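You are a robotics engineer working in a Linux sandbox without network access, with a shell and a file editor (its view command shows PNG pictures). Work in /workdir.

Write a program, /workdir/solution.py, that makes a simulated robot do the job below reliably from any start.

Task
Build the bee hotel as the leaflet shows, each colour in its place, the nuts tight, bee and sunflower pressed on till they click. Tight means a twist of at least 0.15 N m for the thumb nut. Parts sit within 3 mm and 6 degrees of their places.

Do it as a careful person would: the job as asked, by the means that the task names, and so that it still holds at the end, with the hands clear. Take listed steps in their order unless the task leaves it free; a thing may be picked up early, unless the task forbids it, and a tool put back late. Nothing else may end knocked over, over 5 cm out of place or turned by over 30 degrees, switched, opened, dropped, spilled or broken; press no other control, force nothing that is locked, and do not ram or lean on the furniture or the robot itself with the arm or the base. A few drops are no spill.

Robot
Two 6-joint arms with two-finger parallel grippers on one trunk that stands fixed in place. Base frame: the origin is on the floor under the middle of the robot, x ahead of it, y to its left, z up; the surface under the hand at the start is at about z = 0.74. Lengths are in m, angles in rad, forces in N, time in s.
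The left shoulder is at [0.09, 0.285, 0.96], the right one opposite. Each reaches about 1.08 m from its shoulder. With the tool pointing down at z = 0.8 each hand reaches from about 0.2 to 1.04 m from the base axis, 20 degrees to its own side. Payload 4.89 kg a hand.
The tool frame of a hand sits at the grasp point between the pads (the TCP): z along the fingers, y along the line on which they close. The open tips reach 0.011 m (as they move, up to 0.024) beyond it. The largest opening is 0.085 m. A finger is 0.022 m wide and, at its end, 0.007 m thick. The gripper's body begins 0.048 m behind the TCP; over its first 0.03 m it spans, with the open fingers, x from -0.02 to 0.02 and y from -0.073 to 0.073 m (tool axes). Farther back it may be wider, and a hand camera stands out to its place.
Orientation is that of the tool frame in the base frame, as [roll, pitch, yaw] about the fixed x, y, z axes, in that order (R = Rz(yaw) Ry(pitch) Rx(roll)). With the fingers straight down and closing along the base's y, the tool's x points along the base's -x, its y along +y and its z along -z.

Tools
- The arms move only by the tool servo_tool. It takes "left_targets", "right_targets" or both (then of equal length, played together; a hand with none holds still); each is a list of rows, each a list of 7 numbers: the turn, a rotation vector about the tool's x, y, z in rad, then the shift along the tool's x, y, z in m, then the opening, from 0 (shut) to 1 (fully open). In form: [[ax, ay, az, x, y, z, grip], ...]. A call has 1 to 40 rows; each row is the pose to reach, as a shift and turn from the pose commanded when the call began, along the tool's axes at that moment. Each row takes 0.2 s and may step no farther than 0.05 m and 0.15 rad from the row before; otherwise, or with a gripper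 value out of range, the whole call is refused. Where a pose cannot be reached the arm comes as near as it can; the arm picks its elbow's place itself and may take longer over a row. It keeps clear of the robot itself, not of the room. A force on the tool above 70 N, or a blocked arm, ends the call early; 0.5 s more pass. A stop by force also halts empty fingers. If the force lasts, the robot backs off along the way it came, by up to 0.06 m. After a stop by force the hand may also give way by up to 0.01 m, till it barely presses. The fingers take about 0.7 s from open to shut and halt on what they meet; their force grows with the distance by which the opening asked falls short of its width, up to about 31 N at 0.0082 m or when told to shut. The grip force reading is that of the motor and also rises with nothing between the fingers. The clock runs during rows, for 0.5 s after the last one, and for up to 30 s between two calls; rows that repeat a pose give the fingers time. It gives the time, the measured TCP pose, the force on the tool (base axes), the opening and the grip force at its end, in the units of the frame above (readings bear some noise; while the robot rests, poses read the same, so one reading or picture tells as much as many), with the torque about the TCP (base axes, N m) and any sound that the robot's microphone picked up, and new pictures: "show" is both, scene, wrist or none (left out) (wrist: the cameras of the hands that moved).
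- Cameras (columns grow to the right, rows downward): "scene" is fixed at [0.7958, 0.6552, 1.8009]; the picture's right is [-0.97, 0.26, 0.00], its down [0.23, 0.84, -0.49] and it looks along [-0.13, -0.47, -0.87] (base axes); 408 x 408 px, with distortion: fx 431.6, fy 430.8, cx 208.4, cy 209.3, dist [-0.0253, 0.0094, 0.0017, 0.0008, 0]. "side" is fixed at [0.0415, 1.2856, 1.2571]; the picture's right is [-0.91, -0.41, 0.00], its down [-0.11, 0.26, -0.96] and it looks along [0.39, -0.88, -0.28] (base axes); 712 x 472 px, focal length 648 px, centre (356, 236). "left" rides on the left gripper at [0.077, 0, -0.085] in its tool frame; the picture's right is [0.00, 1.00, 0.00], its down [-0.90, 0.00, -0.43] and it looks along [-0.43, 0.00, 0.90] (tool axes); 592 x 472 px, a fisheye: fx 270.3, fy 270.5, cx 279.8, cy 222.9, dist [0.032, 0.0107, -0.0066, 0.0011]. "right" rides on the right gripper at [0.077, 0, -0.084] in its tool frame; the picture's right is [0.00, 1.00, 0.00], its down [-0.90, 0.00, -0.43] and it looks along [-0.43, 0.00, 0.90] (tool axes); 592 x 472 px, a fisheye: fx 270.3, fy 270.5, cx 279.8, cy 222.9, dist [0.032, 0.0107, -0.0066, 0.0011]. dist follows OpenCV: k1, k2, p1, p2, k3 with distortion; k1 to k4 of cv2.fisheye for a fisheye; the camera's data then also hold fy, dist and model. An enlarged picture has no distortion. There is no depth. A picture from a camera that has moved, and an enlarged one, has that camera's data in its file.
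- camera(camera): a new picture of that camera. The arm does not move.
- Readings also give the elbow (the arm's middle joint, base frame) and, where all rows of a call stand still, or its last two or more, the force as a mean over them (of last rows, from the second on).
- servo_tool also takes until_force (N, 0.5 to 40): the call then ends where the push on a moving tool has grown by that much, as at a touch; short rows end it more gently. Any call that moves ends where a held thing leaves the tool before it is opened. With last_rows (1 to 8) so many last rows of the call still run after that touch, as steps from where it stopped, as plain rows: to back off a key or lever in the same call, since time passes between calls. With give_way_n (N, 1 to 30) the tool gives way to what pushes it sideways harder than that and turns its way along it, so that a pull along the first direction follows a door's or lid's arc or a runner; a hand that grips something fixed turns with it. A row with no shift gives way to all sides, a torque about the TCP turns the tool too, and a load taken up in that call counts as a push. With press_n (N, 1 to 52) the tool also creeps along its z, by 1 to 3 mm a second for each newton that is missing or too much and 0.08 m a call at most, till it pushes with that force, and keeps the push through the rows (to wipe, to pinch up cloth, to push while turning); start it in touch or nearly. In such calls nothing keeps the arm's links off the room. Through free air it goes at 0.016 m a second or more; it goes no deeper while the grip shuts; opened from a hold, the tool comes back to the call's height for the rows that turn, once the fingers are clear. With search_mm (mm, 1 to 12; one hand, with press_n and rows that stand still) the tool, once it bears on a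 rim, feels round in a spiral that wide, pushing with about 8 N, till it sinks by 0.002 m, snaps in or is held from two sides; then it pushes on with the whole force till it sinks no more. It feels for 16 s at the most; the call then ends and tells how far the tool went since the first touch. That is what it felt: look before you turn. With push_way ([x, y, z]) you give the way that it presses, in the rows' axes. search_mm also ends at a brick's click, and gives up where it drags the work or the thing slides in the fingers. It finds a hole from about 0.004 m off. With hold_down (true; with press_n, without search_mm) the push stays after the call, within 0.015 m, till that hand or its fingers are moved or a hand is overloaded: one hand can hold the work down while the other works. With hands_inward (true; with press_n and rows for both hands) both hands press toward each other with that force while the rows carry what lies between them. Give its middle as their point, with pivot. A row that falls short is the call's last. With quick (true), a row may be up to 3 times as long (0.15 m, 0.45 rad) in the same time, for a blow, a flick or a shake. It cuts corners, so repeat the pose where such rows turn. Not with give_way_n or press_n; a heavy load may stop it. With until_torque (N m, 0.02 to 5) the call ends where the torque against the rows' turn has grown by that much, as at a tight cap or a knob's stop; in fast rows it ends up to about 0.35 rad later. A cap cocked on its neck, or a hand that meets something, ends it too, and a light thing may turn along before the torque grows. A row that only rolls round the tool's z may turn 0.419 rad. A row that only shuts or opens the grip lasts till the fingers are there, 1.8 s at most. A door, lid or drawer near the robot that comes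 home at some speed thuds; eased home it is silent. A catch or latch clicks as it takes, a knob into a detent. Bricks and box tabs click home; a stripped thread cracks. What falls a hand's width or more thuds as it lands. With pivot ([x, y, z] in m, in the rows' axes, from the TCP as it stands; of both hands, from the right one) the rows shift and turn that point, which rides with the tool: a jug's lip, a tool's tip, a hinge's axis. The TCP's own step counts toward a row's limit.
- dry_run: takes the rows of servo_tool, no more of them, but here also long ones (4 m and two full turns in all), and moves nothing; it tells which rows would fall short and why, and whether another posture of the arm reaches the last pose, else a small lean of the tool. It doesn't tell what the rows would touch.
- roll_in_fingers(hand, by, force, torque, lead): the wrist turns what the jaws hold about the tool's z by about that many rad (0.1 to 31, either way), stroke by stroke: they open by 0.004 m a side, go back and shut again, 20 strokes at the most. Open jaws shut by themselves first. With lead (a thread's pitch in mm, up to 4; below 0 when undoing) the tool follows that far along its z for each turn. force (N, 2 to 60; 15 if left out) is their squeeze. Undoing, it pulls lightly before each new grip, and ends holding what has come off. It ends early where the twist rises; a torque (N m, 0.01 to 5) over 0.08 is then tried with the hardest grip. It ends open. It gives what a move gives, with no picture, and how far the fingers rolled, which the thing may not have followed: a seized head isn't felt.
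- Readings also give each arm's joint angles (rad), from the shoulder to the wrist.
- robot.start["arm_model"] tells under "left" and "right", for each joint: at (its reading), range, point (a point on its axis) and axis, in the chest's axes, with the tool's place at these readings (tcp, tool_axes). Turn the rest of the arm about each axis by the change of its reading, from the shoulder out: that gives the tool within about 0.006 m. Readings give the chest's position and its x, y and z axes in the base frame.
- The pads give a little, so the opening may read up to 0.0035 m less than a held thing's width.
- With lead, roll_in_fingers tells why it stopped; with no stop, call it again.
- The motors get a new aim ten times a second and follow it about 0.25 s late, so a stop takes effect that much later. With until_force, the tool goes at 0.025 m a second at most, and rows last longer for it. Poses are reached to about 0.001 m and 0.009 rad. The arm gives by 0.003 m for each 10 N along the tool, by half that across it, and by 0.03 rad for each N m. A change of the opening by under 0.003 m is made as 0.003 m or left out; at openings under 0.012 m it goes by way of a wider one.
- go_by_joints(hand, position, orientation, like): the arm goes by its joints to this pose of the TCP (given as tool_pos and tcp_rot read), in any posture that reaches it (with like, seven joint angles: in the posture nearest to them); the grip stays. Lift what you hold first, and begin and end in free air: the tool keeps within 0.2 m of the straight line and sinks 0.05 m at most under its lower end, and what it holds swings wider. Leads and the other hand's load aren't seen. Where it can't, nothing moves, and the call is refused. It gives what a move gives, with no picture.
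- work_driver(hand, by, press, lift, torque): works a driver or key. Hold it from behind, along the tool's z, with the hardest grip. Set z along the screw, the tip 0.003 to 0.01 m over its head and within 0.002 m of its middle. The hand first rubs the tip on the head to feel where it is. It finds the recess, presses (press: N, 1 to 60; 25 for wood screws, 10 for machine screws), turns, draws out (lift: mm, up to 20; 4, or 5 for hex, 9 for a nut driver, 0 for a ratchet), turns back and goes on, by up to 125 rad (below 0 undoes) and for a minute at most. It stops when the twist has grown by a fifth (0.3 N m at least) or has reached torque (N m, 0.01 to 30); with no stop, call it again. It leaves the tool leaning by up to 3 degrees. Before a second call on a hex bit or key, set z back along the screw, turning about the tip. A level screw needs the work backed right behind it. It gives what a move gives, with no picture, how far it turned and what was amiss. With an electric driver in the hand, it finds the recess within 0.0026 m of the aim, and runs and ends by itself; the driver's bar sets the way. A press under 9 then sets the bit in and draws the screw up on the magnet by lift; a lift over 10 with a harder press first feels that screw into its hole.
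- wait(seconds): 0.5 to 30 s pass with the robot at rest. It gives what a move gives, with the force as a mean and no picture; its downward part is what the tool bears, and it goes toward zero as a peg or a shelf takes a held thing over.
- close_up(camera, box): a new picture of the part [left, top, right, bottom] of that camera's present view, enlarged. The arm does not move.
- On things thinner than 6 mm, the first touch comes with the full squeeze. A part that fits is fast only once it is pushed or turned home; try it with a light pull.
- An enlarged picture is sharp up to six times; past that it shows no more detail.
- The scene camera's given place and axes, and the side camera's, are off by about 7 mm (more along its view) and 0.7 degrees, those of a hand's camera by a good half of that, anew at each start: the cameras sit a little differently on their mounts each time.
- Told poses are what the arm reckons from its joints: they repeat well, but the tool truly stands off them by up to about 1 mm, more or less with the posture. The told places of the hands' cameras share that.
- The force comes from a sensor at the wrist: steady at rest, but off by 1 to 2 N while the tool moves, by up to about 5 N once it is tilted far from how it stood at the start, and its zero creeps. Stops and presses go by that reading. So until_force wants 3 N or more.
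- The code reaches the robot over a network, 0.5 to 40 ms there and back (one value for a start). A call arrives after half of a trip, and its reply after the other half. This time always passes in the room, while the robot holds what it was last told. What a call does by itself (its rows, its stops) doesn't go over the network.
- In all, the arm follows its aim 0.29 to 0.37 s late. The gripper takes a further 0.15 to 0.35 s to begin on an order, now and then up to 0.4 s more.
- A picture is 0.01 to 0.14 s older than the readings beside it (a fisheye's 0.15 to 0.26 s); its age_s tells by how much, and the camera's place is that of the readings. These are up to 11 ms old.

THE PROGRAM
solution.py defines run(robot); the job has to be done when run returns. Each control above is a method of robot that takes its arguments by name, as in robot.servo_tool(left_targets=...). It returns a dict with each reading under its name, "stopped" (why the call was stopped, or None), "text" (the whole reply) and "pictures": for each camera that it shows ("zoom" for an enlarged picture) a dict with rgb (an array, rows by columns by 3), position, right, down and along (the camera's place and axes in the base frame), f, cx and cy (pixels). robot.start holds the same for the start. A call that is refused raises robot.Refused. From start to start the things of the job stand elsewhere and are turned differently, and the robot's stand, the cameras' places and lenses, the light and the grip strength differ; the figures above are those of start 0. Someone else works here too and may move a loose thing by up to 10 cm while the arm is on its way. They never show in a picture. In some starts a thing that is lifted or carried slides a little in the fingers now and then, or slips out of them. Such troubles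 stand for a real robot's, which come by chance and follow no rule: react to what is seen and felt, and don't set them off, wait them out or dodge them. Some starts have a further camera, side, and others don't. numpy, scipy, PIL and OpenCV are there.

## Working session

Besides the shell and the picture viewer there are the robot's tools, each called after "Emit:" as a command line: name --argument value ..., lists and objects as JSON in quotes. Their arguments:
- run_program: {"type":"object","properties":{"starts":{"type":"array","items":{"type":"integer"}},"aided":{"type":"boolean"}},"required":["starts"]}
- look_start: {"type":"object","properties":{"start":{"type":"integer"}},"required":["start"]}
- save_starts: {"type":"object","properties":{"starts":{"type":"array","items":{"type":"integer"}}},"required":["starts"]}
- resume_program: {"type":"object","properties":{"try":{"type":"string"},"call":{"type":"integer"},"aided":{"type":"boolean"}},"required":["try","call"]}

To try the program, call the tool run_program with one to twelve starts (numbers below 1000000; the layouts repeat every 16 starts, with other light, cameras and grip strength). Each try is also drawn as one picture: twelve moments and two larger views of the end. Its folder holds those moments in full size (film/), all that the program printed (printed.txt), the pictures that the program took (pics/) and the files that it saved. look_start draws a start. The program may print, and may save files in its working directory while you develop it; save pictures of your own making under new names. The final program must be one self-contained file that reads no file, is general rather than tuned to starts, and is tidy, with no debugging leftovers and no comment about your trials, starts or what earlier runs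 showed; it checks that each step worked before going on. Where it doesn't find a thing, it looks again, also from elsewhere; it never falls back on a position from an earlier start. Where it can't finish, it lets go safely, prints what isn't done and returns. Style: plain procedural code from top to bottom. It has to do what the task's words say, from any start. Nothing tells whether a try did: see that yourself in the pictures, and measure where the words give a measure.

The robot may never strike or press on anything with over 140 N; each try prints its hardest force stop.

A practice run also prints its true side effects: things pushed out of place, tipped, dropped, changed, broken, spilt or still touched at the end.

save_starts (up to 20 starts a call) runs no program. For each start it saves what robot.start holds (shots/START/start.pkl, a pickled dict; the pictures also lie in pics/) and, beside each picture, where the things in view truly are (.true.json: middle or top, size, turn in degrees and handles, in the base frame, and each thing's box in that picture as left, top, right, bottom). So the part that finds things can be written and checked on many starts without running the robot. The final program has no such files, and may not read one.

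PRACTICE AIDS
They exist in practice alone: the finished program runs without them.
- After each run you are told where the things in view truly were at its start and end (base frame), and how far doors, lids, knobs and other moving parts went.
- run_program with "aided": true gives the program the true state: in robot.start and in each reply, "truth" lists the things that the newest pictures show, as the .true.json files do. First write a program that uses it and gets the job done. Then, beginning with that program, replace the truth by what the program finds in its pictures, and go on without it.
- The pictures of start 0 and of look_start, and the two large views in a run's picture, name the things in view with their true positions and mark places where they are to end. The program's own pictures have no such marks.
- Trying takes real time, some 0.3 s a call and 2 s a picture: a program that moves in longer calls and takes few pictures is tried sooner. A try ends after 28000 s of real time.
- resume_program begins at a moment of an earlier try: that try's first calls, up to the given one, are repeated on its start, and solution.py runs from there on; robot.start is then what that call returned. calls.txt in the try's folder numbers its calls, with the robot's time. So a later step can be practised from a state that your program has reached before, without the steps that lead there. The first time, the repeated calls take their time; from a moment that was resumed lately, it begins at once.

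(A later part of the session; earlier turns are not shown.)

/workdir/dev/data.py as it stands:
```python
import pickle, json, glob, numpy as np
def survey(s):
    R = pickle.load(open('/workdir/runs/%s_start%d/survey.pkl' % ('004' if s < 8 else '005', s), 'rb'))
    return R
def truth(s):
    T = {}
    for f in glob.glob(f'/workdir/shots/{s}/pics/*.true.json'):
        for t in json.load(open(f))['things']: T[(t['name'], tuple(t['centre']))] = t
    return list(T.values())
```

```bash
cd /workdir/dev/src; cat 50_look.py 60_handle.py 80_run.py 90_dev.py
```

```text
# ---------------------------------------------------------------- looking

def wide_picture(hand, reply):
    return prepare(reply['pictures'][hand], hand, tool_of(hand), hands[hand]['opening'])


def zoom(hand, points):
    """An enlarged picture of these points."""
    lens = hands[hand]['lens']
    pixels = project(dict(lens, told=tool_of(hand) @ inv(lens['tool']) @ lens['told']), points)
    size = np.array(lens['rgb'].shape[1::-1])
    side = np.clip(np.ptp(pixels, axis=0).max() + 12, 96, 400)
    corner = np.clip((pixels.min(0) + pixels.max(0) - side) / 2, 0, size - side - 1)
    reply = call('close_up', camera=hand, box=[int(v) for v in (*corner, *(corner + side))])
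    return prepare(reply['pictures']['zoom'], hand, tool_of(hand), hands[hand]['opening'])


def surroundings(thing, margin):
    points = points_of([thing])[::5]
    return np.vstack([points + [x, y, 0] for x in (-margin, margin) for y in (-margin, margin)])


def survey_pictures(shift=0.0):
    pics = []
    for hand, ys in (('left', (370, 90)), ('right', (-170, -450))):
        stops = [(x, y) for y, xs in zip(ys, ((480, 650, 810), (810, 650, 480))) for x in xs]
        for x, y in stops if hand == 'right' else stops[::-1]:
            goal = frame(x - shift, y + shift, 1065) @ pointing_down(0, 0.25 if x > 800 else 0)
            while not reaches(hand, goal, 5):
                goal = frame(x=-10) @ goal
            travel(hand, goal, FULL_OPENING)
            pics.append(wide_picture(hand, call('camera', camera=hand)))
    return pics


def table_area():
    x, y = first('table')['pose'][:2, 3]
    return x - 370, x + 340, y - 620, y + 620


def find_furniture(pics):
    """Finds the table, the leaflet and the board."""
    for kind, cell, yaws in (('table', 10, [0]), ('leaflet', 5, range(-12, 13, 2)), ('board', 4, range(0, 360, 6))):
        thing = first(kind) or new_thing(kind)
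        area = (550, 1000, -350, 200) if kind == 'table' else table_area()
        score, pose = match(pics, thing, area, cell, np.radians(yaws))
        if score < 0.4:
            raise Trouble(f'the {kind} was not found')
        thing['pose'] = pose
        if first(kind) is None:
            things.append(thing)


def spread_views(hand, point, count):
    """Poses from which a hand's camera sees the point, turned and leaning as differently as the arm allows."""
    points, boxes = points_of(resting_things()), gripper_boxes(FULL_OPENING)
    leans = [(0, 0)] + [polar(lean, bearing) for lean in (0.3, 0.55) for bearing in range(0, 360, 45)]
    poses = [twist([*lean, 0, *point]) @ pointing_down(yaw) @ frame(-25, 0, -185)
             for lean in leans for yaw in np.radians(range(0, 360, 45))]
    poses = [pose for pose in poses if reaches(hand, pose, 12) and clearance(hand, pose, boxes, points) > 30]
    traits = np.array([np.r_[2.5 * pose[:2, 2], pose[:2, 0]] for pose in poses])
    chosen = [0] if poses else []
    while 0 < len(chosen) < min(count, len(poses)):
        chosen.append(norm(traits[:, None] - traits[chosen], axis=2).min(1).argmax())
    return sorted((poses[k] for k in chosen), key=lambda pose: posture(hand, pose)[2])


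def calibrate(hand):
    """Finds how a hand's camera sits on its mount, from views of the board."""
    board, seen = first('board'), []
    for view in spread_views(hand, board['pose'][:3, 3] + 30 * UP, 6):
        travel(hand, view, FULL_OPENING)
        pic = zoom(hand, surroundings(board, 6))
        _, pose = match([pic], board, around(board['pose'], 25), 1.5, yaw_of(board['pose']) + np.radians(range(-6, 7, 2)))
        pose, share, hits = measure([pic], board, pose, [.03, .03, .05, 8, 8, 15], (5, 4, 3, 2, 1, 0.6))
        if share > 0.55 and hits > 200:
            seen.append(observe(pic, board, pose, 0.6, others_than(board)))
    if len(seen) < 3:
        raise Trouble(f'the {hand} camera did not see the board well')

    def all_misses(change):
        return np.concatenate([misses(one, board['pose'] @ twist(change[:6]), one['pic']['told'] @ twist(change[6:]))
                               for one in seen])

    change = np.zeros(12)
    for noise in (8, 3, 1):
        change = solve(all_misses, change, [.001, .001, .1, 20, 20, 1, .01, .01, .01, 4, 4, 8], noise)
    if np.median(abs(all_misses(change))) > 0.5:
        raise Trouble('the views of the board do not agree')
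    camera_error[hand] = twist(change[6:])
    board['pose'] = board['pose'] @ twist(change[:6])
    table_height[hand] = board['pose'][2, 3]
    print('calibrated', hand, len(seen), change[6:9].round(4), change[9:].round(2), change[:2].round(4), board['pose'][:3, 3].round(2), np.median(abs(all_misses(change))).round(3))  # dev


# What to look for, the largest first: kind, colour, how many, the turns to try, and the least score.
LOOSE_PARTS = (
    ('rim', None, 1, range(0, 60, 6), 0.45), ('rack', 'yellow', 1, range(-180, 180, 5), 0.3),
    ('rack', 'white', 1, range(-180, 180, 5), 0.3), ('cane', 'green', 3, [0], 0.33), ('cane', 'brown', 1, [0], 0.33),
    ('cane', 'beige', 3, [0], 0.4), ('sunflower', None, 1, [0], 0.5), ('nut', None, 3, [0], 0.42),
    ('bee', None, 1, range(0, 360, 20), 0.3))


def find_parts(pics):
    """Finds the parts that are still on the table."""
    for pic in pics:
        pic['levels'] = {}
    for kind, colour, count, yaws, least in LOOSE_PARTS:
        for _ in range(count):
            thing = new_thing(kind, colour)
            slats = [new_thing('slat', colour, slot, thing) for slot in RACK_SLOTS] if kind == 'rack' else []
            things.extend(slats)
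            score, thing['pose'] = match(pics, thing, table_area(), 3 if slats else 2,
                                         np.radians(range(-180, 0, 5) if slats else yaws),
                                         avoid=[other for other in things if other['holder'] is None])
            things.append(thing)
            print('found', name_of(thing), round(score, 2), thing['pose'][:2, 3], np.degrees(yaw_of(thing['pose'])).round())  # dev


# The turns, in degrees from the known one, that are tried when a part is looked at closely.
CLOSE_TURNS = {'cane': [0], 'nut': [0], 'slat': range(-6, 7, 2), 'sunflower': range(-18, 18, 4),
               'bee': range(0, 360, 8), 'rim': [a + b for a in range(0, 360, 60) for b in range(-6, 7, 3)]}


def locate(hand, thing, radius):
    """Measures a resting part that should lie within the radius of its known place."""
    pic = zoom(hand, surroundings(thing, radius))
    known = pose_of(thing)
    base = RACK_SLOTS[0][2, 3] if thing['kind'] == 'slat' and thing['holder'] else 0.0
    turns = np.radians(CLOSE_TURNS[thing['kind']])
    turning = len(turns) > 1
    score, pose = match([pic], thing, around(known, radius), 1.0, yaw_of(known) + turns, base)
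    pose = search(pic, thing, pose, [0, 0, 0.06 * turning, 12 if thing['kind'] == 'slat' else 3, 3, 0])
    pose, share, hits = measure([pic], thing, pose, [0, 0, 0.1 * turning, 2, 2, 0.15])
    print('  locate', name_of(thing), 'score %.2f share %.2f hits %d' % (score, share, hits), (pose - known)[:3, 3].round(2), np.degrees(wrapped(yaw_of(pose) - yaw_of(known))).round(1))  # dev
    set_pose(thing, pose)
    dev_show(pic, 'locate')  # dev


def measure_board(hand):
    board = first('board')
    pic = zoom(hand, surroundings(board, 2))
    pose = search(pic, board, board['pose'], [0, 0, 0.025, 4, 4, 0])
    pose, share, hits = measure([pic], board, pose, [.002, .002, .03, 3, 3, 0.7])
    print('  board share %.2f hits %d' % (share, hits), (pose - board['pose'])[:3, 3].round(2), np.degrees(wrapped(yaw_of(pose) - yaw_of(board['pose']))).round(2), pose[:2, 2].round(4))  # dev
    board['pose'] = pose
    rim = first('rim')
    if rim['holder'] is board:
        pose, share, hits = measure([pic], rim, search(pic, rim, pose_of(rim), [0, 0, 0.02, 3, 3, 0]), [.003, .003, .02, 1, 1, 0.5])
        set_pose(rim, pose)
        print('  rim share %.2f hits %d' % (share, hits), rim['pose'][:3, 3].round(2), np.degrees(yaw_of(rim['pose'])).round(2), rim['pose'][:2, 2].round(4))  # dev
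    dev_show(pic, 'board')  # dev


def measure_in_hand(hand, thing):
    pic = zoom(hand, surroundings(thing, 3))
    axes = tool_of(hand) @ frame(z=fingertip_reach(hands[hand]['opening']) - 6)
    pose = search(pic, thing, pose_of(thing), [0, 0.15, 0, 6, 1.5, 6], axes)
    pose, share, hits = measure([pic], thing, pose, [.02 if thing['kind'] == 'rim' else .004, .03, .006, 1, .5, 1], axes=axes)
    change = inv(axes) @ pose @ inv(pose_of(thing)) @ axes
    print('  in hand share %.2f hits %d' % (share, hits), change[:3, 3].round(2), Rotation.from_matrix(change[:3, :3]).as_rotvec().round(4))  # dev
    set_pose(thing, pose)
    dev_show(pic, 'inhand')  # dev


# ---------------------------------------------------------------- handling a part

def height_of(thing):
    return max(one['corners'][:, 2].max() for one in SHAPES[thing['kind']]['bodies'])


def pick(thing, place):
    """Takes a part up, and returns the plan for it."""
    grip = GRIPS[thing['kind']]
    depth = height_of(thing) - grip['tips']
    for _ in range(3):
        plan = plan_for(thing, first('board')['pose'] @ place)
        hand, known = plan['hand'], pose_of(thing)
        print('pick', name_of(thing), hand, plan['tilt'], round(plan['cost'], 1), plan['final'])  # dev
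        travel(hand, raised(known @ plan['grasp'], depth + HOVER), grip['width'] + grip['spare'])
        locate(hand, thing, 12)
        if abs(wrapped(yaw_of(pose_of(thing)) - yaw_of(known))) < 0.35:
            break
    move(hand, raised(pose_of(thing) @ plan['grasp'], depth + 6), 8.0)
    locate(hand, thing, 4)
    reply = move(hand, pose_of(thing) @ plan['grasp'], 4.0, until_force=6)
    print('  down', reply['stopped'], (tool_of(hand) - pose_of(thing) @ plan['grasp'])[:3, 3].round(2), hands[hand]['force'])  # dev
    reply = set_opening(hand, 0)
    print('  shut', hands[hand]['opening'], reply[hand + '_grip_force'], hands[hand]['force'], (tool_of(hand) - pose_of(thing) @ plan['grasp'])[:3, 3].round(2))  # dev
    if abs(hands[hand]['opening'] - grip['width'] + 1) > 3.5:
        raise Trouble('missed')
    held = inv(tool_of(hand)) @ pose_of(thing)
    held[1, 3] = inv(plan['grasp'])[1, 3]
    thing['holder'], thing['pose'] = hands[hand], held
    measure_in_hand(hand, thing)
    move(hand, raised(tool_of(hand), 20), 5.0)
    return plan


def tool_for(thing, pose):
    return pose @ inv(thing['pose'])


def bring_over(thing, plan, place, look):
    hand, board = plan['hand'], first('board')
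    travel(hand, tool_for(thing, raised(board['pose'] @ place, look)))
    measure_in_hand(hand, thing)
    measure_board(hand)


def lower(hand, thing, target, stages, force=5):
    """Lowers a held part toward its place by stages of (height, step); returns the height that it got to."""
    pose = raised(target, pose_of(thing)[2, 3] - target[2, 3])
    poses = [tool_for(thing, pose)]
    for height, step in stages:
        poses += between(hand, poses[-1], tool_for(thing, raised(target, height)), step)
    reply = play(hand, poses, until_force=force)
    print('  lowered', bool(reply['stopped']), (pose_of(thing) - target)[:3, 3].round(2), hands[hand]['force'])  # dev
    return pose_of(thing)[2, 3] - target[2, 3]


def begin(robot):
    link['robot'] = robot
    take_readings(robot.start)
    for hand, state in hands.items():
        state['shoulder'] = 1000 * (np.array(robot.start['chest position']) + robot.start['arm_model'][hand]['point'][0])
        state['lens'] = wide_picture(hand, robot.start)


def run(robot):
    begin(robot)
    pics = survey_pictures()
    find_furniture(pics)
    for hand in HANDS[::-1]:
        calibrate(hand)
    find_parts(pics)
    for kind, colour, place in STEPS[:13]:
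        thing = next(t for t in things if t['kind'] == kind and t['colour'] == colour and not t['done'])
        plan = pick(thing, place)
        insert(thing, plan, place)
        dev_save()  # dev


# ---- practice hooks
import pickle, os, time, copy
DEV = dict(n=0, calls=0, raw=[])
_call = call
def call(control, **arguments):
    reply = _call(control, **arguments)
    DEV['calls'] += 1
    for line in reply['text'].split('\n'):
        if 'sound' in line.lower() or 'hear' in line.lower(): print('    [call %d] %s' % (DEV['calls'], line))
    if reply.get('stopped'): print('    [call %d] stopped: %s' % (DEV['calls'], reply['stopped']))
    return reply
_prepare = prepare
def prepare(raw, hand, tool, opening):
    pic = _prepare(raw, hand, tool, opening)
    DEV['n'] += 1; pic['n'] = DEV['n']
    light = {h: {k: v for k, v in s.items() if k != 'lens'} for h, s in hands.items()}
    L = [dict(t, holder=None, held_by=next((h for h in HANDS if t['holder'] is hands[h]), None), holder_at=next((i for i, o in enumerate(things) if o is t['holder']), None)) for t in things]
    pickle.dump(dict(raw=raw, hand=hand, tool=tool, opening=opening, things=L, hands=light, camera_error=camera_error, table_height=table_height, table_tint=table_tint, call=DEV['calls']), open('p%03d.pkl' % DEV['n'], 'wb'))
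    return pic
def dev_show(pic, name):
    im = np.ascontiguousarray(pic['rgb'][..., ::-1].astype(np.uint8))
    for t in things:
        if t['kind'] in ('table', 'leaflet'): continue
        if norm(pose_of(t)[:2, 3] - pic['tool'][:2, 3]) > 170: continue
        P, _ = edges_in_view(pic, t, pose_of(t), others_than(t))
        if len(P):
            for u in project(pic, carried(pose_of(t), P)):
                if abs(u).max() < 2000: cv2.circle(im, tuple(int(v) for v in np.round(u * 16)), 14, (255, 0, 255), -1, cv2.LINE_AA, 4)
    cv2.putText(im, '%d %s' % (pic['n'], name), (4, 20), 0, .7, (0, 0, 255), 2)
    cv2.imwrite('v%03d.jpg' % pic['n'], im)
    print('      (v%03d call %d)' % (pic['n'], DEV['calls']))
def dev_save():
    L = [dict(t, holder=None, held_by=next((h for h in HANDS if t['holder'] is hands[h]), None), holder_at=next((i for i, o in enumerate(things) if o is t['holder']), None)) for t in things]
    pickle.dump(dict(things=L, hands={h: {k: v for k, v in s.items()} for h, s in hands.items()}, camera_error=camera_error, table_height=table_height, table_tint=table_tint), open('state%04d.pkl' % DEV['calls'], 'wb'))
    print('  [state at call %d]' % DEV['calls'])
def dev_load(path):
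    D = pickle.load(open(path, 'rb'))
    things[:] = D['things']
    for h in HANDS: hands[h].update(D['hands'][h])
    for t in things:
        t['holder'] = hands[t['held_by']] if t['held_by'] else things[t['holder_at']] if t['holder_at'] is not None else None
    camera_error.update(D['camera_error']); table_height.update(D['table_height']); table_tint.update(D['table_tint'])
    return D
np.set_printoptions(suppress=True, linewidth=200)
```

```bash
cd /workdir/dev; cat x2.py; cat lib.py lib2.py t1.py t3.py; ls ../runs; nproc; free -g
```

```text
def show(r):
    print('\n'.join(l for l in r['text'].split('\n') if not l.startswith(('left_', 'right_', 'chest', 'time_s', 'right joints', 'left joints'))), [(k, r[k]) for k in r if 'torque' in k or 'force' in k or 'width' in k])
def after(hand, thing):
    pic = zoom(hand, surroundings(thing, 10))
    pose = search(pic, thing, pose_of(thing), [0, 0, 0, 1.5, 1.5, 12])
    pose, share, hits = measure([pic], thing, pose, [.01, .01, .01, .5, .5, 3])
    print('  after share %.2f hits %d' % (share, hits), (inv(pose_of(thing)) @ pose)[:3, 3].round(2))
    dev_show(pic, 'after')
def run(robot):
    link['robot'] = robot
    dev_load('/workdir/runs/011_start0/state0375.pkl'); DEV['calls'] = 375; DEV['n'] = 154
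    take_readings(robot.start)
    board = first('board'); nut = first('nut'); hand = 'right'
    def centre():
        move(hand, raised(tool_of(hand), 12), 4.0)
        pic = zoom(hand, surroundings(nut, 10))
        pose = search(pic, nut, pose_of(nut), [0, 0, 0, 9, 9, 0])
        pose, share, hits = measure([pic], nut, pose, [0, 0, 0, 2, 2, .3]); set_pose(nut, pose)
        goal = frame(*pose[:3, 3]) @ grasp_at('nut', frame(yaw=posture(hand, tool_of(hand))[0] + 1.5), 0)
        move(hand, raised(goal, 12)); move(hand, goal, 4.0)
        print('centre', share, pose[:3, 3].round(2), (tool_of(hand) - goal)[:3, 3].round(2))
    def say(r, T0):
        print('  turn %.3f' % wrapped(yaw_of(tool_of(hand)) - yaw_of(T0)), r[hand + '_torque'], r[hand + '_ft_force'], r['stopped'], r.get('heard'))
    centre(); r = set_opening(hand, 0); T0 = tool_of(hand).copy(); say(r, T0)
    rim = first('rim')
    def yaw():
        pic = zoom(hand, surroundings(rim, 5))
        pose, share, hits = measure([pic], rim, search(pic, rim, pose_of(rim), [0, 0, 0.15, 9, 9, 0]), [0, 0, .02, 1, 1, 0.5])
        board['pose'] = pose @ inv(rim['pose'])
        print('    rim yaw %.2f share %.2f' % (np.degrees(yaw_of(pose)), share), hands[hand]['opening'])
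        dev_show(zoom(hand, surroundings(nut, 3)), 'nut')
    strips = []
    for k in range(34):
        rows = [[0] * 7] * 2 + [[0, 0, 0.025 * k, 0, 0, 0, 0] for k in range(1, 5)]
        r = call('servo_tool', right_targets=rows, press_n=7)
        pic = zoom(hand, surroundings(nut, 3))
        pose = search(pic, nut, pose_of(nut), [0, 0, 0, 2, 2, 0])
        pose, share, hits = measure([pic], nut, pose, [0, 0, 0, 2, 2, .3]); set_pose(nut, pose)
        a0 = np.arctan2(tool_of(hand)[1, 0], tool_of(hand)[0, 0])
        A, Rr = np.meshgrid(a0 + np.linspace(-.8, .8, 320), np.linspace(14, 11.5, 24))
        P = np.stack([pose[0, 3] + Rr * np.cos(A), pose[1, 3] + Rr * np.sin(A), 0 * A + pose[2, 3] + 12.9], -1)
        strips.append(sample(pic['rgb'], project(pic, P.reshape(-1, 3)).reshape(24, 320, 2)))
        print('turn %.2f' % wrapped(yaw_of(tool_of(hand)) - yaw_of(T0)), r[hand + '_torque'][2], r[hand + '_ft_force'][2], 'dz %.1f' % (tool_of(hand) - T0)[2, 3], '%.1f' % hands[hand]['opening'], 'nut z %.2f' % pose[2, 3])
    cv2.imwrite('strips.png', cv2.resize(np.vstack(strips)[..., ::-1], None, fx=2, fy=1))
    yaw()
import glob
for _f in sorted(glob.glob('/workdir/dev/src/[0-8]*.py')): exec(compile(open(_f).read(), _f, 'exec'))
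def reply_pic(r, hand, key=None):
    T = frame(*np.array(r[hand + '_tool_pos']) * 1000); T[:3, :3] = Rotation.from_euler('xyz', r[hand + '_tcp_rot']).as_matrix()
    return prepare(r['pictures'][key or hand], hand, T, r[hand + '_grip_width'] * 1000)
def overlay(pic, L=None, scale=1):
    im = np.ascontiguousarray((pic['rgb'][..., ::-1] * (0.6 + 0.4 * pic['clear'][..., None])).astype(np.uint8))
    if scale != 1: im = cv2.resize(im, None, fx=scale, fy=scale)
    for t in (things if L is None else L):
        if t['kind'] == 'table': continue
        P, _ = edges_in_view(pic, t, pose_of(t), others_than(t))
        if len(P):
            for u in project(pic, carried(pose_of(t), P)): cv2.circle(im, tuple(np.round(((u + .5) * scale - .5) * 16).astype(int)), 12, (255, 0, 255), -1, cv2.LINE_AA, 4)
    return im
import glob
for _f in sorted(glob.glob('/workdir/dev/src/[0-9]*.py')): exec(compile(open(_f).read(), _f, 'exec'))
prepare = _prepare
def load(run, n):
    D = dev_load(glob.glob('/workdir/runs/%s*/p%03d.pkl' % (run, n))[0])
    pic = prepare(D['raw'], D['hand'], D['tool'], D['opening']); pic['n'] = n
    return pic
def change_in(axes, a, b):
    c = inv(axes) @ b @ inv(a) @ axes
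    return np.r_[Rotation.from_matrix(c[:3, :3]).as_rotvec().round(3), c[:3, 3].round(2)]
exec(open('lib.py').read())
from data import survey, truth
import time, sys
np.set_printoptions(precision=1, suppress=True, linewidth=200)
def calibrate_from(pics, board):
    hand = pics[0]['hand']; seen = []
    for pic in pics:
        sc, pose = match([pic], board, around(board['pose'], 25), 1.5, yaw_of(board['pose']) + np.radians([-4, -2, 0, 2, 4]))
        pose, share, n = measure([pic], board, pose, [.03, .03, .05, 8, 8, 15], (5, 4, 3, 2, 1))
        if share > 0.6 and n > 200: seen.append(observe(pic, board, pose, 1, []))
    g = board['pose']
    x = np.zeros(12)
    for noise in (5, 1, .3):
        x = solve(lambda x: np.concatenate([misses(o, g @ twist(x[:6]), o['pic']['told'] @ twist(x[6:])) for o in seen]), x, [0, 0, .1, 20, 20, 0.5, .01, .01, .01, 4, 4, 8], noise)
    camera_error[hand] = twist(x[6:]); board['pose'] = g @ twist(x[:6])
    return len(seen), x[9:]
for s in map(int, sys.argv[1:]):
    t0 = time.time(); things.clear(); table_tint.clear()
    for h in HANDS: camera_error[h] = np.eye(4)
    R = survey(s); pics = [reply_pic(r, h) for r in R[:3] for h in HANDS]
    table = new_thing('table'); sc, table['pose'] = match(pics, table, (600, 950, -300, 100), 10, [0]); 
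    x, y = table['pose'][:2, 3]; area = (x - 390, x + 390, y - 640, y + 640)
    out = ['table %.2f %d %d' % (sc, x, y)]
    def find(t, cell, yaws, extra=False):
        sc, t['pose'] = match(pics, t, area, cell, np.radians(yaws), avoid=[o for o in things if o['holder'] is None])
        if extra: out.append('(%.2f)' % sc); return
        things.append(t); out.append('%s %.2f' % (name_of(t), sc)); return t
    find(new_thing('leaflet'), 5, range(-8, 9, 2))
    board = find(new_thing('board'), 4, range(0, 360, 6))
    for h in HANDS: out.append(str(calibrate_from([p for p in pics if p['hand'] == h], board)))
    for p in pics: p['levels'] = {}
    find(new_thing('rim'), 4, range(0, 60, 6))
    for c in ('yellow', 'white'):
        rack = new_thing('rack'); things.extend(new_thing('slat', c, p, rack) for p in RACK_SLOTS); find(rack, 3, range(-180, 0, 5))
    for c, n in (('green', 3), ('brown', 1), ('beige', 3)):
        for k in range(n): find(new_thing('cane', c), 2, [0])
        find(new_thing('cane', c), 2, [0], True)
    find(new_thing('sunflower'), 2, [0])
    for k in range(3): find(new_thing('nut'), 2, [0])
    find(new_thing('bee'), 2, range(0, 360, 20)); find(new_thing('bee'), 2, range(0, 360, 20), True)
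    find(new_thing('nut'), 2, [0], True); find(new_thing('sunflower'), 2, [0], True)
    things.append(table); import pickle; pickle.dump(things, open('layout%d.pkl' % s, 'wb')); things.pop()
    err = []
    for t in truth(s):
        kind = [k for k in SHAPES if k in t['name']][0]
        c = [pose_of(o) @ [0, 12.8 * (kind == 'board'), 0, 1] for o in things if o['kind'] == kind and (o['colour'] or '') in t['name']]
        err.append(min(norm(p[:2] - np.array(t['centre'][:2]) * 1000) for p in c))
    print(s, 'maxerr %.1f' % max(err), '%.0fs' % (time.time() - t0), ' '.join(out).replace(' cane', '').replace('array', ''))
    cv2.imwrite('../pics/det%d.png' % s, np.hstack([overlay(p)[:400] for p in (pics[2], pics[3], pics[5])]))
exec(open('lib.py').read())
import pickle, sys, time
hands['left']['shoulder']=np.array([60,420,960.]); hands['right']['shoulder']=np.array([60,-420,960.])
for s in map(int, sys.argv[1:]):
    t0=time.time()
    things[:]=pickle.load(open('layout%d.pkl'%s,'rb')); board=first('board'); out=[]
    for kind,colour,place in STEPS:
        t=[t for t in things if t['kind']==kind and t['colour']==colour and t['holder'] is not board][0]
        txt=(colour or kind)[:3]+':'
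        try:
            for k in range(3):
                p=plan_for(t, board['pose']@place)
                txt+='%s%s(%.0f)'%(p['hand'][0].upper(), '%+.2f'%p['tilt'] if p['tilt'] else '', p['cost'])
                if p['final']: break
                t['holder']=None; t['pose']=p['target']; t['relayed']=True; txt+='>'
        except Trouble as e: txt+='FAIL'
        t['holder']=board; t['pose']=place; out.append(txt)
    print(s,'%.0fs'%(time.time()-t0),' '.join(out), flush=True)
002_start0
003_start0
004_start0
004_start1
004_start2
004_start3
004_start4
004_start5
004_start6
004_start7
005_start10
005_start11
005_start12
005_start13
005_start14
005_start15
005_start8
005_start9
006_start0
007_start0
008_start0
009_start0
010_start0
011_start0
012_start0
013_start0
014_start0
015_start0
2
               total        used        free      shared  buff/cache   available
Mem:               3           0           3           0           0           3
Swap:              0           0           0
```

View /workdir/pics/layouts.png

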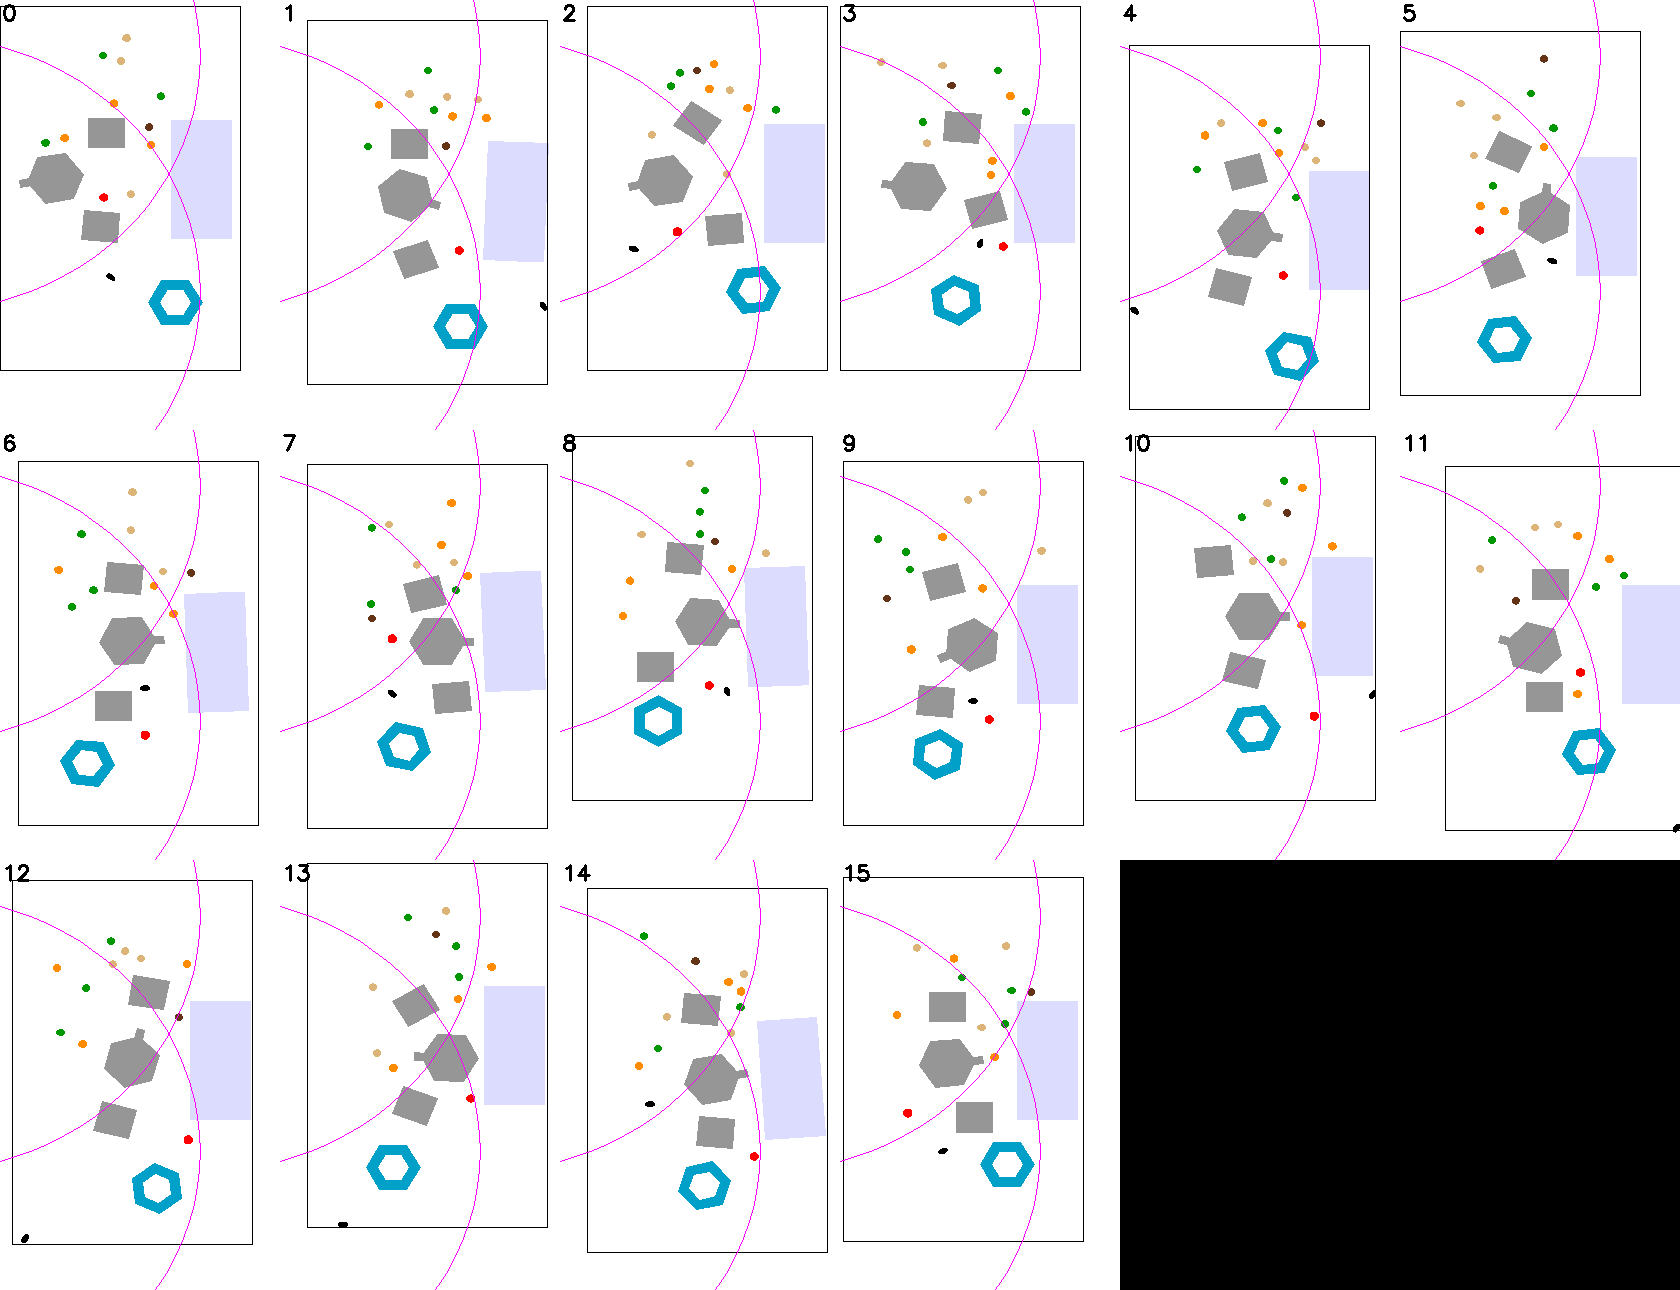

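```bash
cd /workdir/runs; cat 015_start0/printed.txt | grep -v '(v[0-9]' | cut -c1-150 | head -50; grep -h 'found\|calibrated' 007_start0/printed.txt; grep -h 'locate' 007_start0/printed.txt 009_start0/printed.txt 01[01]_start0/printed.txt | cut -c1-110 | awk 'NR%2==1'
```

```text
centre 0.9428571428571428 [429.47 -21.23 819.76] [-0.47  0.13 -0.3 ]
  turn 0.000 [0.07, 0.2, 0.01] [1.4, 0.2, 0.2] None None
turn -0.10 0.06 7.6 dz -0.6 25.6 nut z 819.76
turn -0.20 0.06 4.4 dz -1.4 25.2 nut z 819.74
turn -0.29 0.24 5.5 dz -1.9 25.2 nut z 819.73
turn -0.39 0.25 4.8 dz -2.2 25.2 nut z 819.77
turn -0.50 0.04 8.8 dz -2.4 25.6 nut z 819.73
turn -0.60 0.04 8.0 dz -2.4 25.6 nut z 819.75
turn -0.70 0.05 7.7 dz -2.7 25.6 nut z 819.69
turn -0.80 0.08 5.4 dz -2.7 25.6 nut z 819.74
turn -0.90 0.07 5.3 dz -2.7 25.6 nut z 819.71
turn -1.00 0.08 8.1 dz -2.7 25.6 nut z 819.76
turn -1.10 0.08 7.6 dz -2.8 25.6 nut z 819.70
turn -1.20 0.08 5.2 dz -2.8 25.6 nut z 819.72
turn -1.30 0.1 7.8 dz -2.8 25.6 nut z 819.67
turn -1.39 0.12 6.9 dz -2.8 25.6 nut z 819.69
turn -1.49 0.12 8.1 dz -2.8 25.6 nut z 819.61
turn -1.60 0.13 7.6 dz -2.8 25.6 nut z 819.64
turn -1.69 0.14 6.6 dz -2.8 25.6 nut z 819.63
turn -1.79 0.16 4.3 dz -2.9 25.6 nut z 819.65
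turn -1.89 0.16 7.5 dz -2.9 25.6 nut z 819.67
turn -1.99 0.17 7.8 dz -2.9 25.6 nut z 819.69
turn -2.09 0.2 4.4 dz -2.9 25.6 nut z 819.60
turn -2.19 0.21 5.5 dz -2.9 25.6 nut z 819.63
turn -2.30 0.21 4.6 dz -2.9 25.6 nut z 819.65
turn -2.39 0.21 7.9 dz -3.0 25.6 nut z 819.66
turn -2.49 0.22 4.5 dz -3.0 25.6 nut z 819.66
turn -2.59 0.24 7.4 dz -3.0 25.6 nut z 819.61
turn -2.69 0.27 7.5 dz -2.9 25.6 nut z 819.55
turn -2.79 0.27 7.1 dz -2.9 25.6 nut z 819.60
turn -2.89 0.27 5.5 dz -2.9 25.6 nut z 819.57
turn -2.99 0.23 7.4 dz -2.9 25.9 nut z 819.52
turn -3.10 0.13 8.2 dz -2.7 25.6 nut z 819.52
turn 3.09 0.05 7.3 dz -2.7 25.6 nut z 819.54
turn 2.99 0.18 7.3 dz -2.7 24.8 nut z 819.51
turn 2.89 0.28 6.9 dz -2.7 25.2 nut z 819.45
[ WARN:0@266.178] global loadsave.cpp:1063 imwrite_ Unsupported depth image for selected encoder is fallbacked to CV_8U.
    rim yaw 89.44 share 0.94 25.2
calibrated right 6 [-0.002   0.0027  0.0033] [ 2.32  3.45 11.72] [0.0003 0.0003] [490.53 -13.34 738.92] 6.89
calibrated left 6 [ 0.0011  0.0091 -0.0003] [3.39 1.05 6.43] [0.0008 0.0001] [488.58 -13.59 739.  ] 1.269
found rim 0.87 [ 886. -456.] 30.0
found yellow rack 0.66 [657. 151.] -90.0
found white rack 0.73 [ 636. -188.] -95.0
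found green cane 0.64 [450. 118.] 0.0
found green cane 0.63 [644. 430.] 0.0
found green cane 0.6 [836. 284.] 0.0
found brown cane 0.58 [798. 170.] 0.0
found beige cane 0.81 [702. 412.] 0.0
found beige cane 0.72 [722. 494.] 0.0
found beige cane 0.71 [738. -72.] 0.0
found sunflower 0.74 [648. -82.] 0.0
found nut 0.91 [512. 132.] 0.0
found nut 0.9 [678. 258.] 0.0
found nut 0.87 [802. 108.] 0.0
found bee 0.46 [ 672. -368.] -40.0
  locate brown cane score 0.87 share 0.97 hits 103 [ 1.03  1.11 -0.05] 0.0
  locate beige cane score 0.88 share 1.00 hits 106 [ 1.58  0.49 -0.02] 0.0
  locate beige cane score 0.87 share 1.00 hits 106 [0.49 1.64 0.01] 0.0
  locate beige cane score 0.87 share 1.00 hits 106 [ 0.68  1.44 -0.13] 0.0
  locate green cane score 0.87 share 1.00 hits 106 [ 0.5   1.45 -0.02] 0.0
  locate green cane score 0.87 share 0.99 hits 105 [ 0.93  1.82 -0.05] 0.0
  locate green cane score 0.86 share 1.00 hits 106 [ 1.29  0.9  -0.02] 0.0
  locate yellow slat score 1.00 share 0.89 hits 48 [ 1.23 -8.   -0.09] -0.2
  locate yellow slat score 1.00 share 0.78 hits 59 [-0.53  2.78 -0.  ] 0.2
  locate yellow slat score 1.00 share 0.87 hits 47 [-0.9  5.   0. ] 0.0
  locate white slat score 1.00 share 1.00 hits 71 [ 3.58  2.96 -0.07] 0.3
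  locate white slat score 0.99 share 1.00 hits 76 [1.53 2.61 0.  ] 0.4
  locate white slat score 0.99 share 1.00 hits 71 [ 2.63  3.78 -0.07] 0.8
  locate rim score 0.80 share 0.79 hits 215 [ 3.12 -0.41 -0.53] -57.8
  locate rim score 0.63 share 0.89 hits 220 [-0.04 -0.07  0.05] 0.0
  locate nut score 0.00 share 0.00 hits 0 [ 0.4  -1.7  -0.05] 0.0
  locate nut score 0.00 share 0.00 hits 0 [-0.3  -0.7  -0.04] 0.0
  locate nut score 0.65 share 0.96 hits 22 [ 0.38  0.   -0.05] 0.0
  locate sunflower score 0.93 share 0.77 hits 62 [0.18 0.05 0.01] -0.1
  locate bee score 0.81 share 0.84 hits 67 [-0.08 -0.12 -0.03] 0.6
```

```bash
cd /workdir/runs; grep -v '(v[0-9]' 007_start0/printed.txt | sed -n '/pick green/,$p' | cut -c1-140 | sed -n '1,18p;55,74p'; echo ....; grep -v '(v[0-9]' 010_start0/printed.txt | cut -c1-200 | head -40; echo ...;  grep -v '(v[0-9]' 011_start0/printed.txt | cut -c1-200 | head -30
```

```text
pick green cane left 0.0 3.0 True
  locate green cane score 0.87 share 1.00 hits 106 [ 0.5   1.45 -0.02] 0.0
  locate green cane score 0.90 share 1.00 hits 106 [ 0.04  0.06 -0.01] 0.0
  down None [ 0.06 -0.11 -0.25] [-0.4 -0.2  0.5]
  shut 22.9 30.8 [-0.2 -0.3  0.8] [ 0.16 -0.01 -0.05]
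  in hand share 0.98 hits 65 [-0.66 -0.51 -0.46] [ 0.0027  0.0035 -0.0001]
  in hand share 0.98 hits 65 [0.27 0.31 0.38] [ 0.0003 -0.     -0.    ]
  board share 0.99 hits 342 [-1.95 -0.    0.1 ] 0.22 [0.0016 0.0005]
  at mouth [-0.38  0.08 34.05] [-0.7 -0.2  0.4]
  in hand share 0.99 hits 66 [-0.16 -0.25 -0.08] [ 0.0002  0.0014 -0.    ]
  board share 0.98 hits 321 [ 0.18 -0.25 -0.11] 0.0 [0.0022 0.    ]
  at mouth [ 0.07  0.39 32.41] [-0.3 -0.7  0.2]
  in None [-0.2  -0.07 17.71] [-0.6 -0.2  0.3]
time_s: 298.4
left_tool_pos: [0.4618, -0.0023, 0.8357]
left_tcp_rot: [-3.135, 0.002, 2.778]
left_ft_force: [-0.6, -0.2, 0.3]
left_mean force: [-0.34, -0.29, 0.32]
left_mean force: [-0.22, -0.34, 0.14]
left_torque: [0.05, -0.07, 0.01]
left_grip_width: 0.0236
left_grip_force: 30.8
left_joint angles: [0.606, 0.538, 0.0, 1.716, 2.248, 1.569, 1.552]
left_elbow: [0.2351, 0.2898, 1.325]
right_tool_pos: [0.4402, -0.4493, 1.0503]
right_tcp_rot: [-3.138, -0.005, 3.14]
right_ft_force: [0.9, -0.4, 0.3]
right_mean force: [0.99, -0.28, 0.26]
right_torque: [0.09, 0.15, -0.01]
right_grip_width: 0.0304
right_grip_force: 0.1
right_joint angles: [-0.433, -0.304, 0.0, 2.061, 1.756, 1.576, -0.431]
right_elbow: [-0.0521, -0.3601, 1.3659]
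left joints allow a turn about the tool's z of: [4.538, -1.396]
chest position: [-0.0, 0.0003, 0.9601]
chest axes: [[1.0, 0.0, 0.0], [0.0, 1.0, 0.0], [0.0, 0.0, 1.0]]
  after share 0.97 hits 66 [-0.34 -0.11 -0.61]
  [state at call 177]
....
pick nut right 0.0 2.8 True
  locate nut score 1.00 share 0.99 hits 69 [ 2.68  1.62 -0.03] 0.0
  locate nut score 0.00 share 0.00 hits 0 [-0.3  -0.7  -0.04] 0.0
  down None [ 0.22 -0.42 -0.26] [ 0.5 -0.1  0.1]
  shut 0.0 24.7 [ 0.5 -0.3  0.4] [ 0.22 -0.42 -0.16]
refound 0.9776929057044539 [ 54. -50.   0.]
pick nut right 0.0 3.0 True
  locate nut score 1.00 share 0.99 hits 69 [1.25 1.77 0.05] 0.0
  locate nut score 0.65 share 0.96 hits 22 [ 0.38  0.   -0.05] 0.0
  down None [0.39 0.31 0.45] [ 0.6 -0.5  0. ]
  shut 25.2 30.7 [ 0.6 -0.5 -0.1] [0.39 0.31 0.45]
  in hand share 0.00 hits 0 [ 0. -0.  0.] [0. 0. 0.]
  in hand share 1.00 hits 52 [-0.25 -0.35  0.05] [ 0.0003 -0.0019  0.    ]
  board share 0.97 hits 78 [ 0.31 -0.68  0.12] -0.21 [-0.0003 -0.0001]
  rim share 0.82 hits 73 [ 0.36 -0.39 72.19] 0.21 [-0.0008  0.    ]
  [state at call 359]
    [call 360] stopped: stopped in row 15 (right hand): the force on the tool changed by as much as was asked; the commanded pose now lies on the row's line, as far along as the tool got
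  lowered True [0.27 0.47 5.94] [ 0.4 -0.3  0.9]
  in hand share 1.00 hits 51 [ 0.64 -0.03 -0.4 ] [ 0.0001  0.0143 -0.    ]
  [state at call 361]
fingers rolled: 6.283
strokes: 4 [('left_ft_force', [-0.7, -0.1, 0.3]), ('left_mean force', [-0.64, -0.1, 0.4]), ('left_torque', [0.0, -0.11, 0.0]), ('left_grip_width', 0.0167), ('left_grip_force', 0.0), ('right_ft_force',
dz -0.20000000000004547
  after share 0.99 hits 69 [-0.66  0.16  5.31]
  [state at call 363]
fingers rolled: 6.283
strokes: 4 [('left_ft_force', [-0.6, -0.3, 0.2]), ('left_mean force', [-0.65, -0.1, 0.29]), ('left_torque', [0.02, -0.08, 0.0]), ('left_grip_width', 0.0167), ('left_grip_force', 0.1), ('right_ft_force
dz -0.09999999999990905
  after share 0.99 hits 69 [-0.8   0.01  4.61]
  [state at call 365]
fingers rolled: 6.283
strokes: 4 [('left_ft_force', [-0.8, 0.0, 0.2]), ('left_mean force', [-0.65, 0.08, 0.19]), ('left_torque', [-0.02, -0.1, 0.0]), ('left_grip_width', 0.0167), ('left_grip_force', 0.1), ('right_ft_force'
dz -0.6000000000001364
  after share 0.96 hits 67 [-1.75  0.68  3.36]
  [state at call 367]
fingers rolled: 6.283
strokes: 4 [('left_ft_force', [-0.6, 0.2, 0.2]), ('left_mean force', [-0.65, 0.16, 0.19]), ('left_torque', [-0.06, -0.09, 0.0]), ('left_grip_width', 0.0167), ('left_grip_force', 0.0), ('right_ft_force
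dz -0.3999999999998636
  after share 0.94 hits 66 [-1.68  0.43  2.17]
  [state at call 369]
...
    [call 370] stopped: the twist at the wrist rose to the torque asked for
fingers rolled: 12.531
strokes: 7
stopped: the twist at the wrist rose to the torque asked for [('left_ft_force', [-0.8, 0.3, 0.3]), ('left_mean force', [-0.61, 0.13, 0.29]), ('left_torque', [-0.06, -0.09, -0.01]), ('left_grip_width',
['stopped', 'text', 'time_s', 'left_tool_pos', 'left_tcp_rot', 'left_ft_force', 'left_mean force', 'left_torque', 'left_grip_width', 'left_grip_force', 'left_joint angles', 'left_elbow', 'right_tool_p
dz -1.2000000000000455
  after share 0.89 hits 62 [-2.19  1.25  0.1 ]
  board share 0.49 hits 34 [-0.34 -1.72 -0.18] -3.1 [-0.0003  0.0001]
  rim share 0.95 hits 127 [-0.72 -0.31 72.15] -1.53 [-0.0002 -0.0005]
  [state at call 372]
    [call 373] stopped: the twist at the wrist rose to the torque asked for
fingers rolled: 0.0
strokes: 2
stopped: the twist at the wrist rose to the torque asked for [('left_ft_force', [-0.3, 0.3, 0.2]), ('left_mean force', [-0.61, 0.21, 0.26]), ('left_torque', [-0.06, -0.03, 0.0]), ('left_grip_width', 0
['stopped', 'text', 'time_s', 'left_tool_pos', 'left_tcp_rot', 'left_ft_force', 'left_mean force', 'left_torque', 'left_grip_width', 'left_grip_force', 'left_joint angles', 'left_elbow', 'right_tool_p
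dz -0.09999999999990905
  after share 0.91 hits 64 [-0.49  0.3   0.76]
  board share 0.35 hits 24 [-1.49 -3.04  0.13] -2.0 [-0.0003  0.0001]
  rim share 0.93 hits 120 [-1.99 -2.15 72.22] -3.39 [-0.0001 -0.0003]
  [state at call 375]
pick sunflower right 0.0 2.4 True
  locate sunflower score 1.00 share 0.83 hits 76 [ 1.29  0.74 -0.16] 11.2
  locate sunflower score 0.93 share 0.77 hits 62 [0.18 0.05 0.01] -0.1
  down None [ 0.64  0.11 -0.19] [ 0.5 -0.6  0.3]
  shut 14.8 30.8 [ 0.7 -0.2  0.6] [ 0.54  0.01 -0.19]
  in hand share 0.97 hits 36 [-1.42 -0.17  2.67] [ 0.0002 -0.0335 -0.0005]
  in hand share 1.00 hits 36 [-0.11 -0.2   0.3 ] [ 0.0003 -0.0035 -0.001 ]
  board share 0.51 hits 41 [ 1.49 -0.88 -0.09] -2.16 [0.0003 0.    ]
  rim share 0.92 hits 89 [-0.92 -0.83 72.2 ] -1.23 [-0.0017  0.0008]
    [call 388] stopped: stopped in row 17 (right hand): the force on the tool changed by as much as was asked; the commanded pose now lies on the row's line, as far along as the tool got
```

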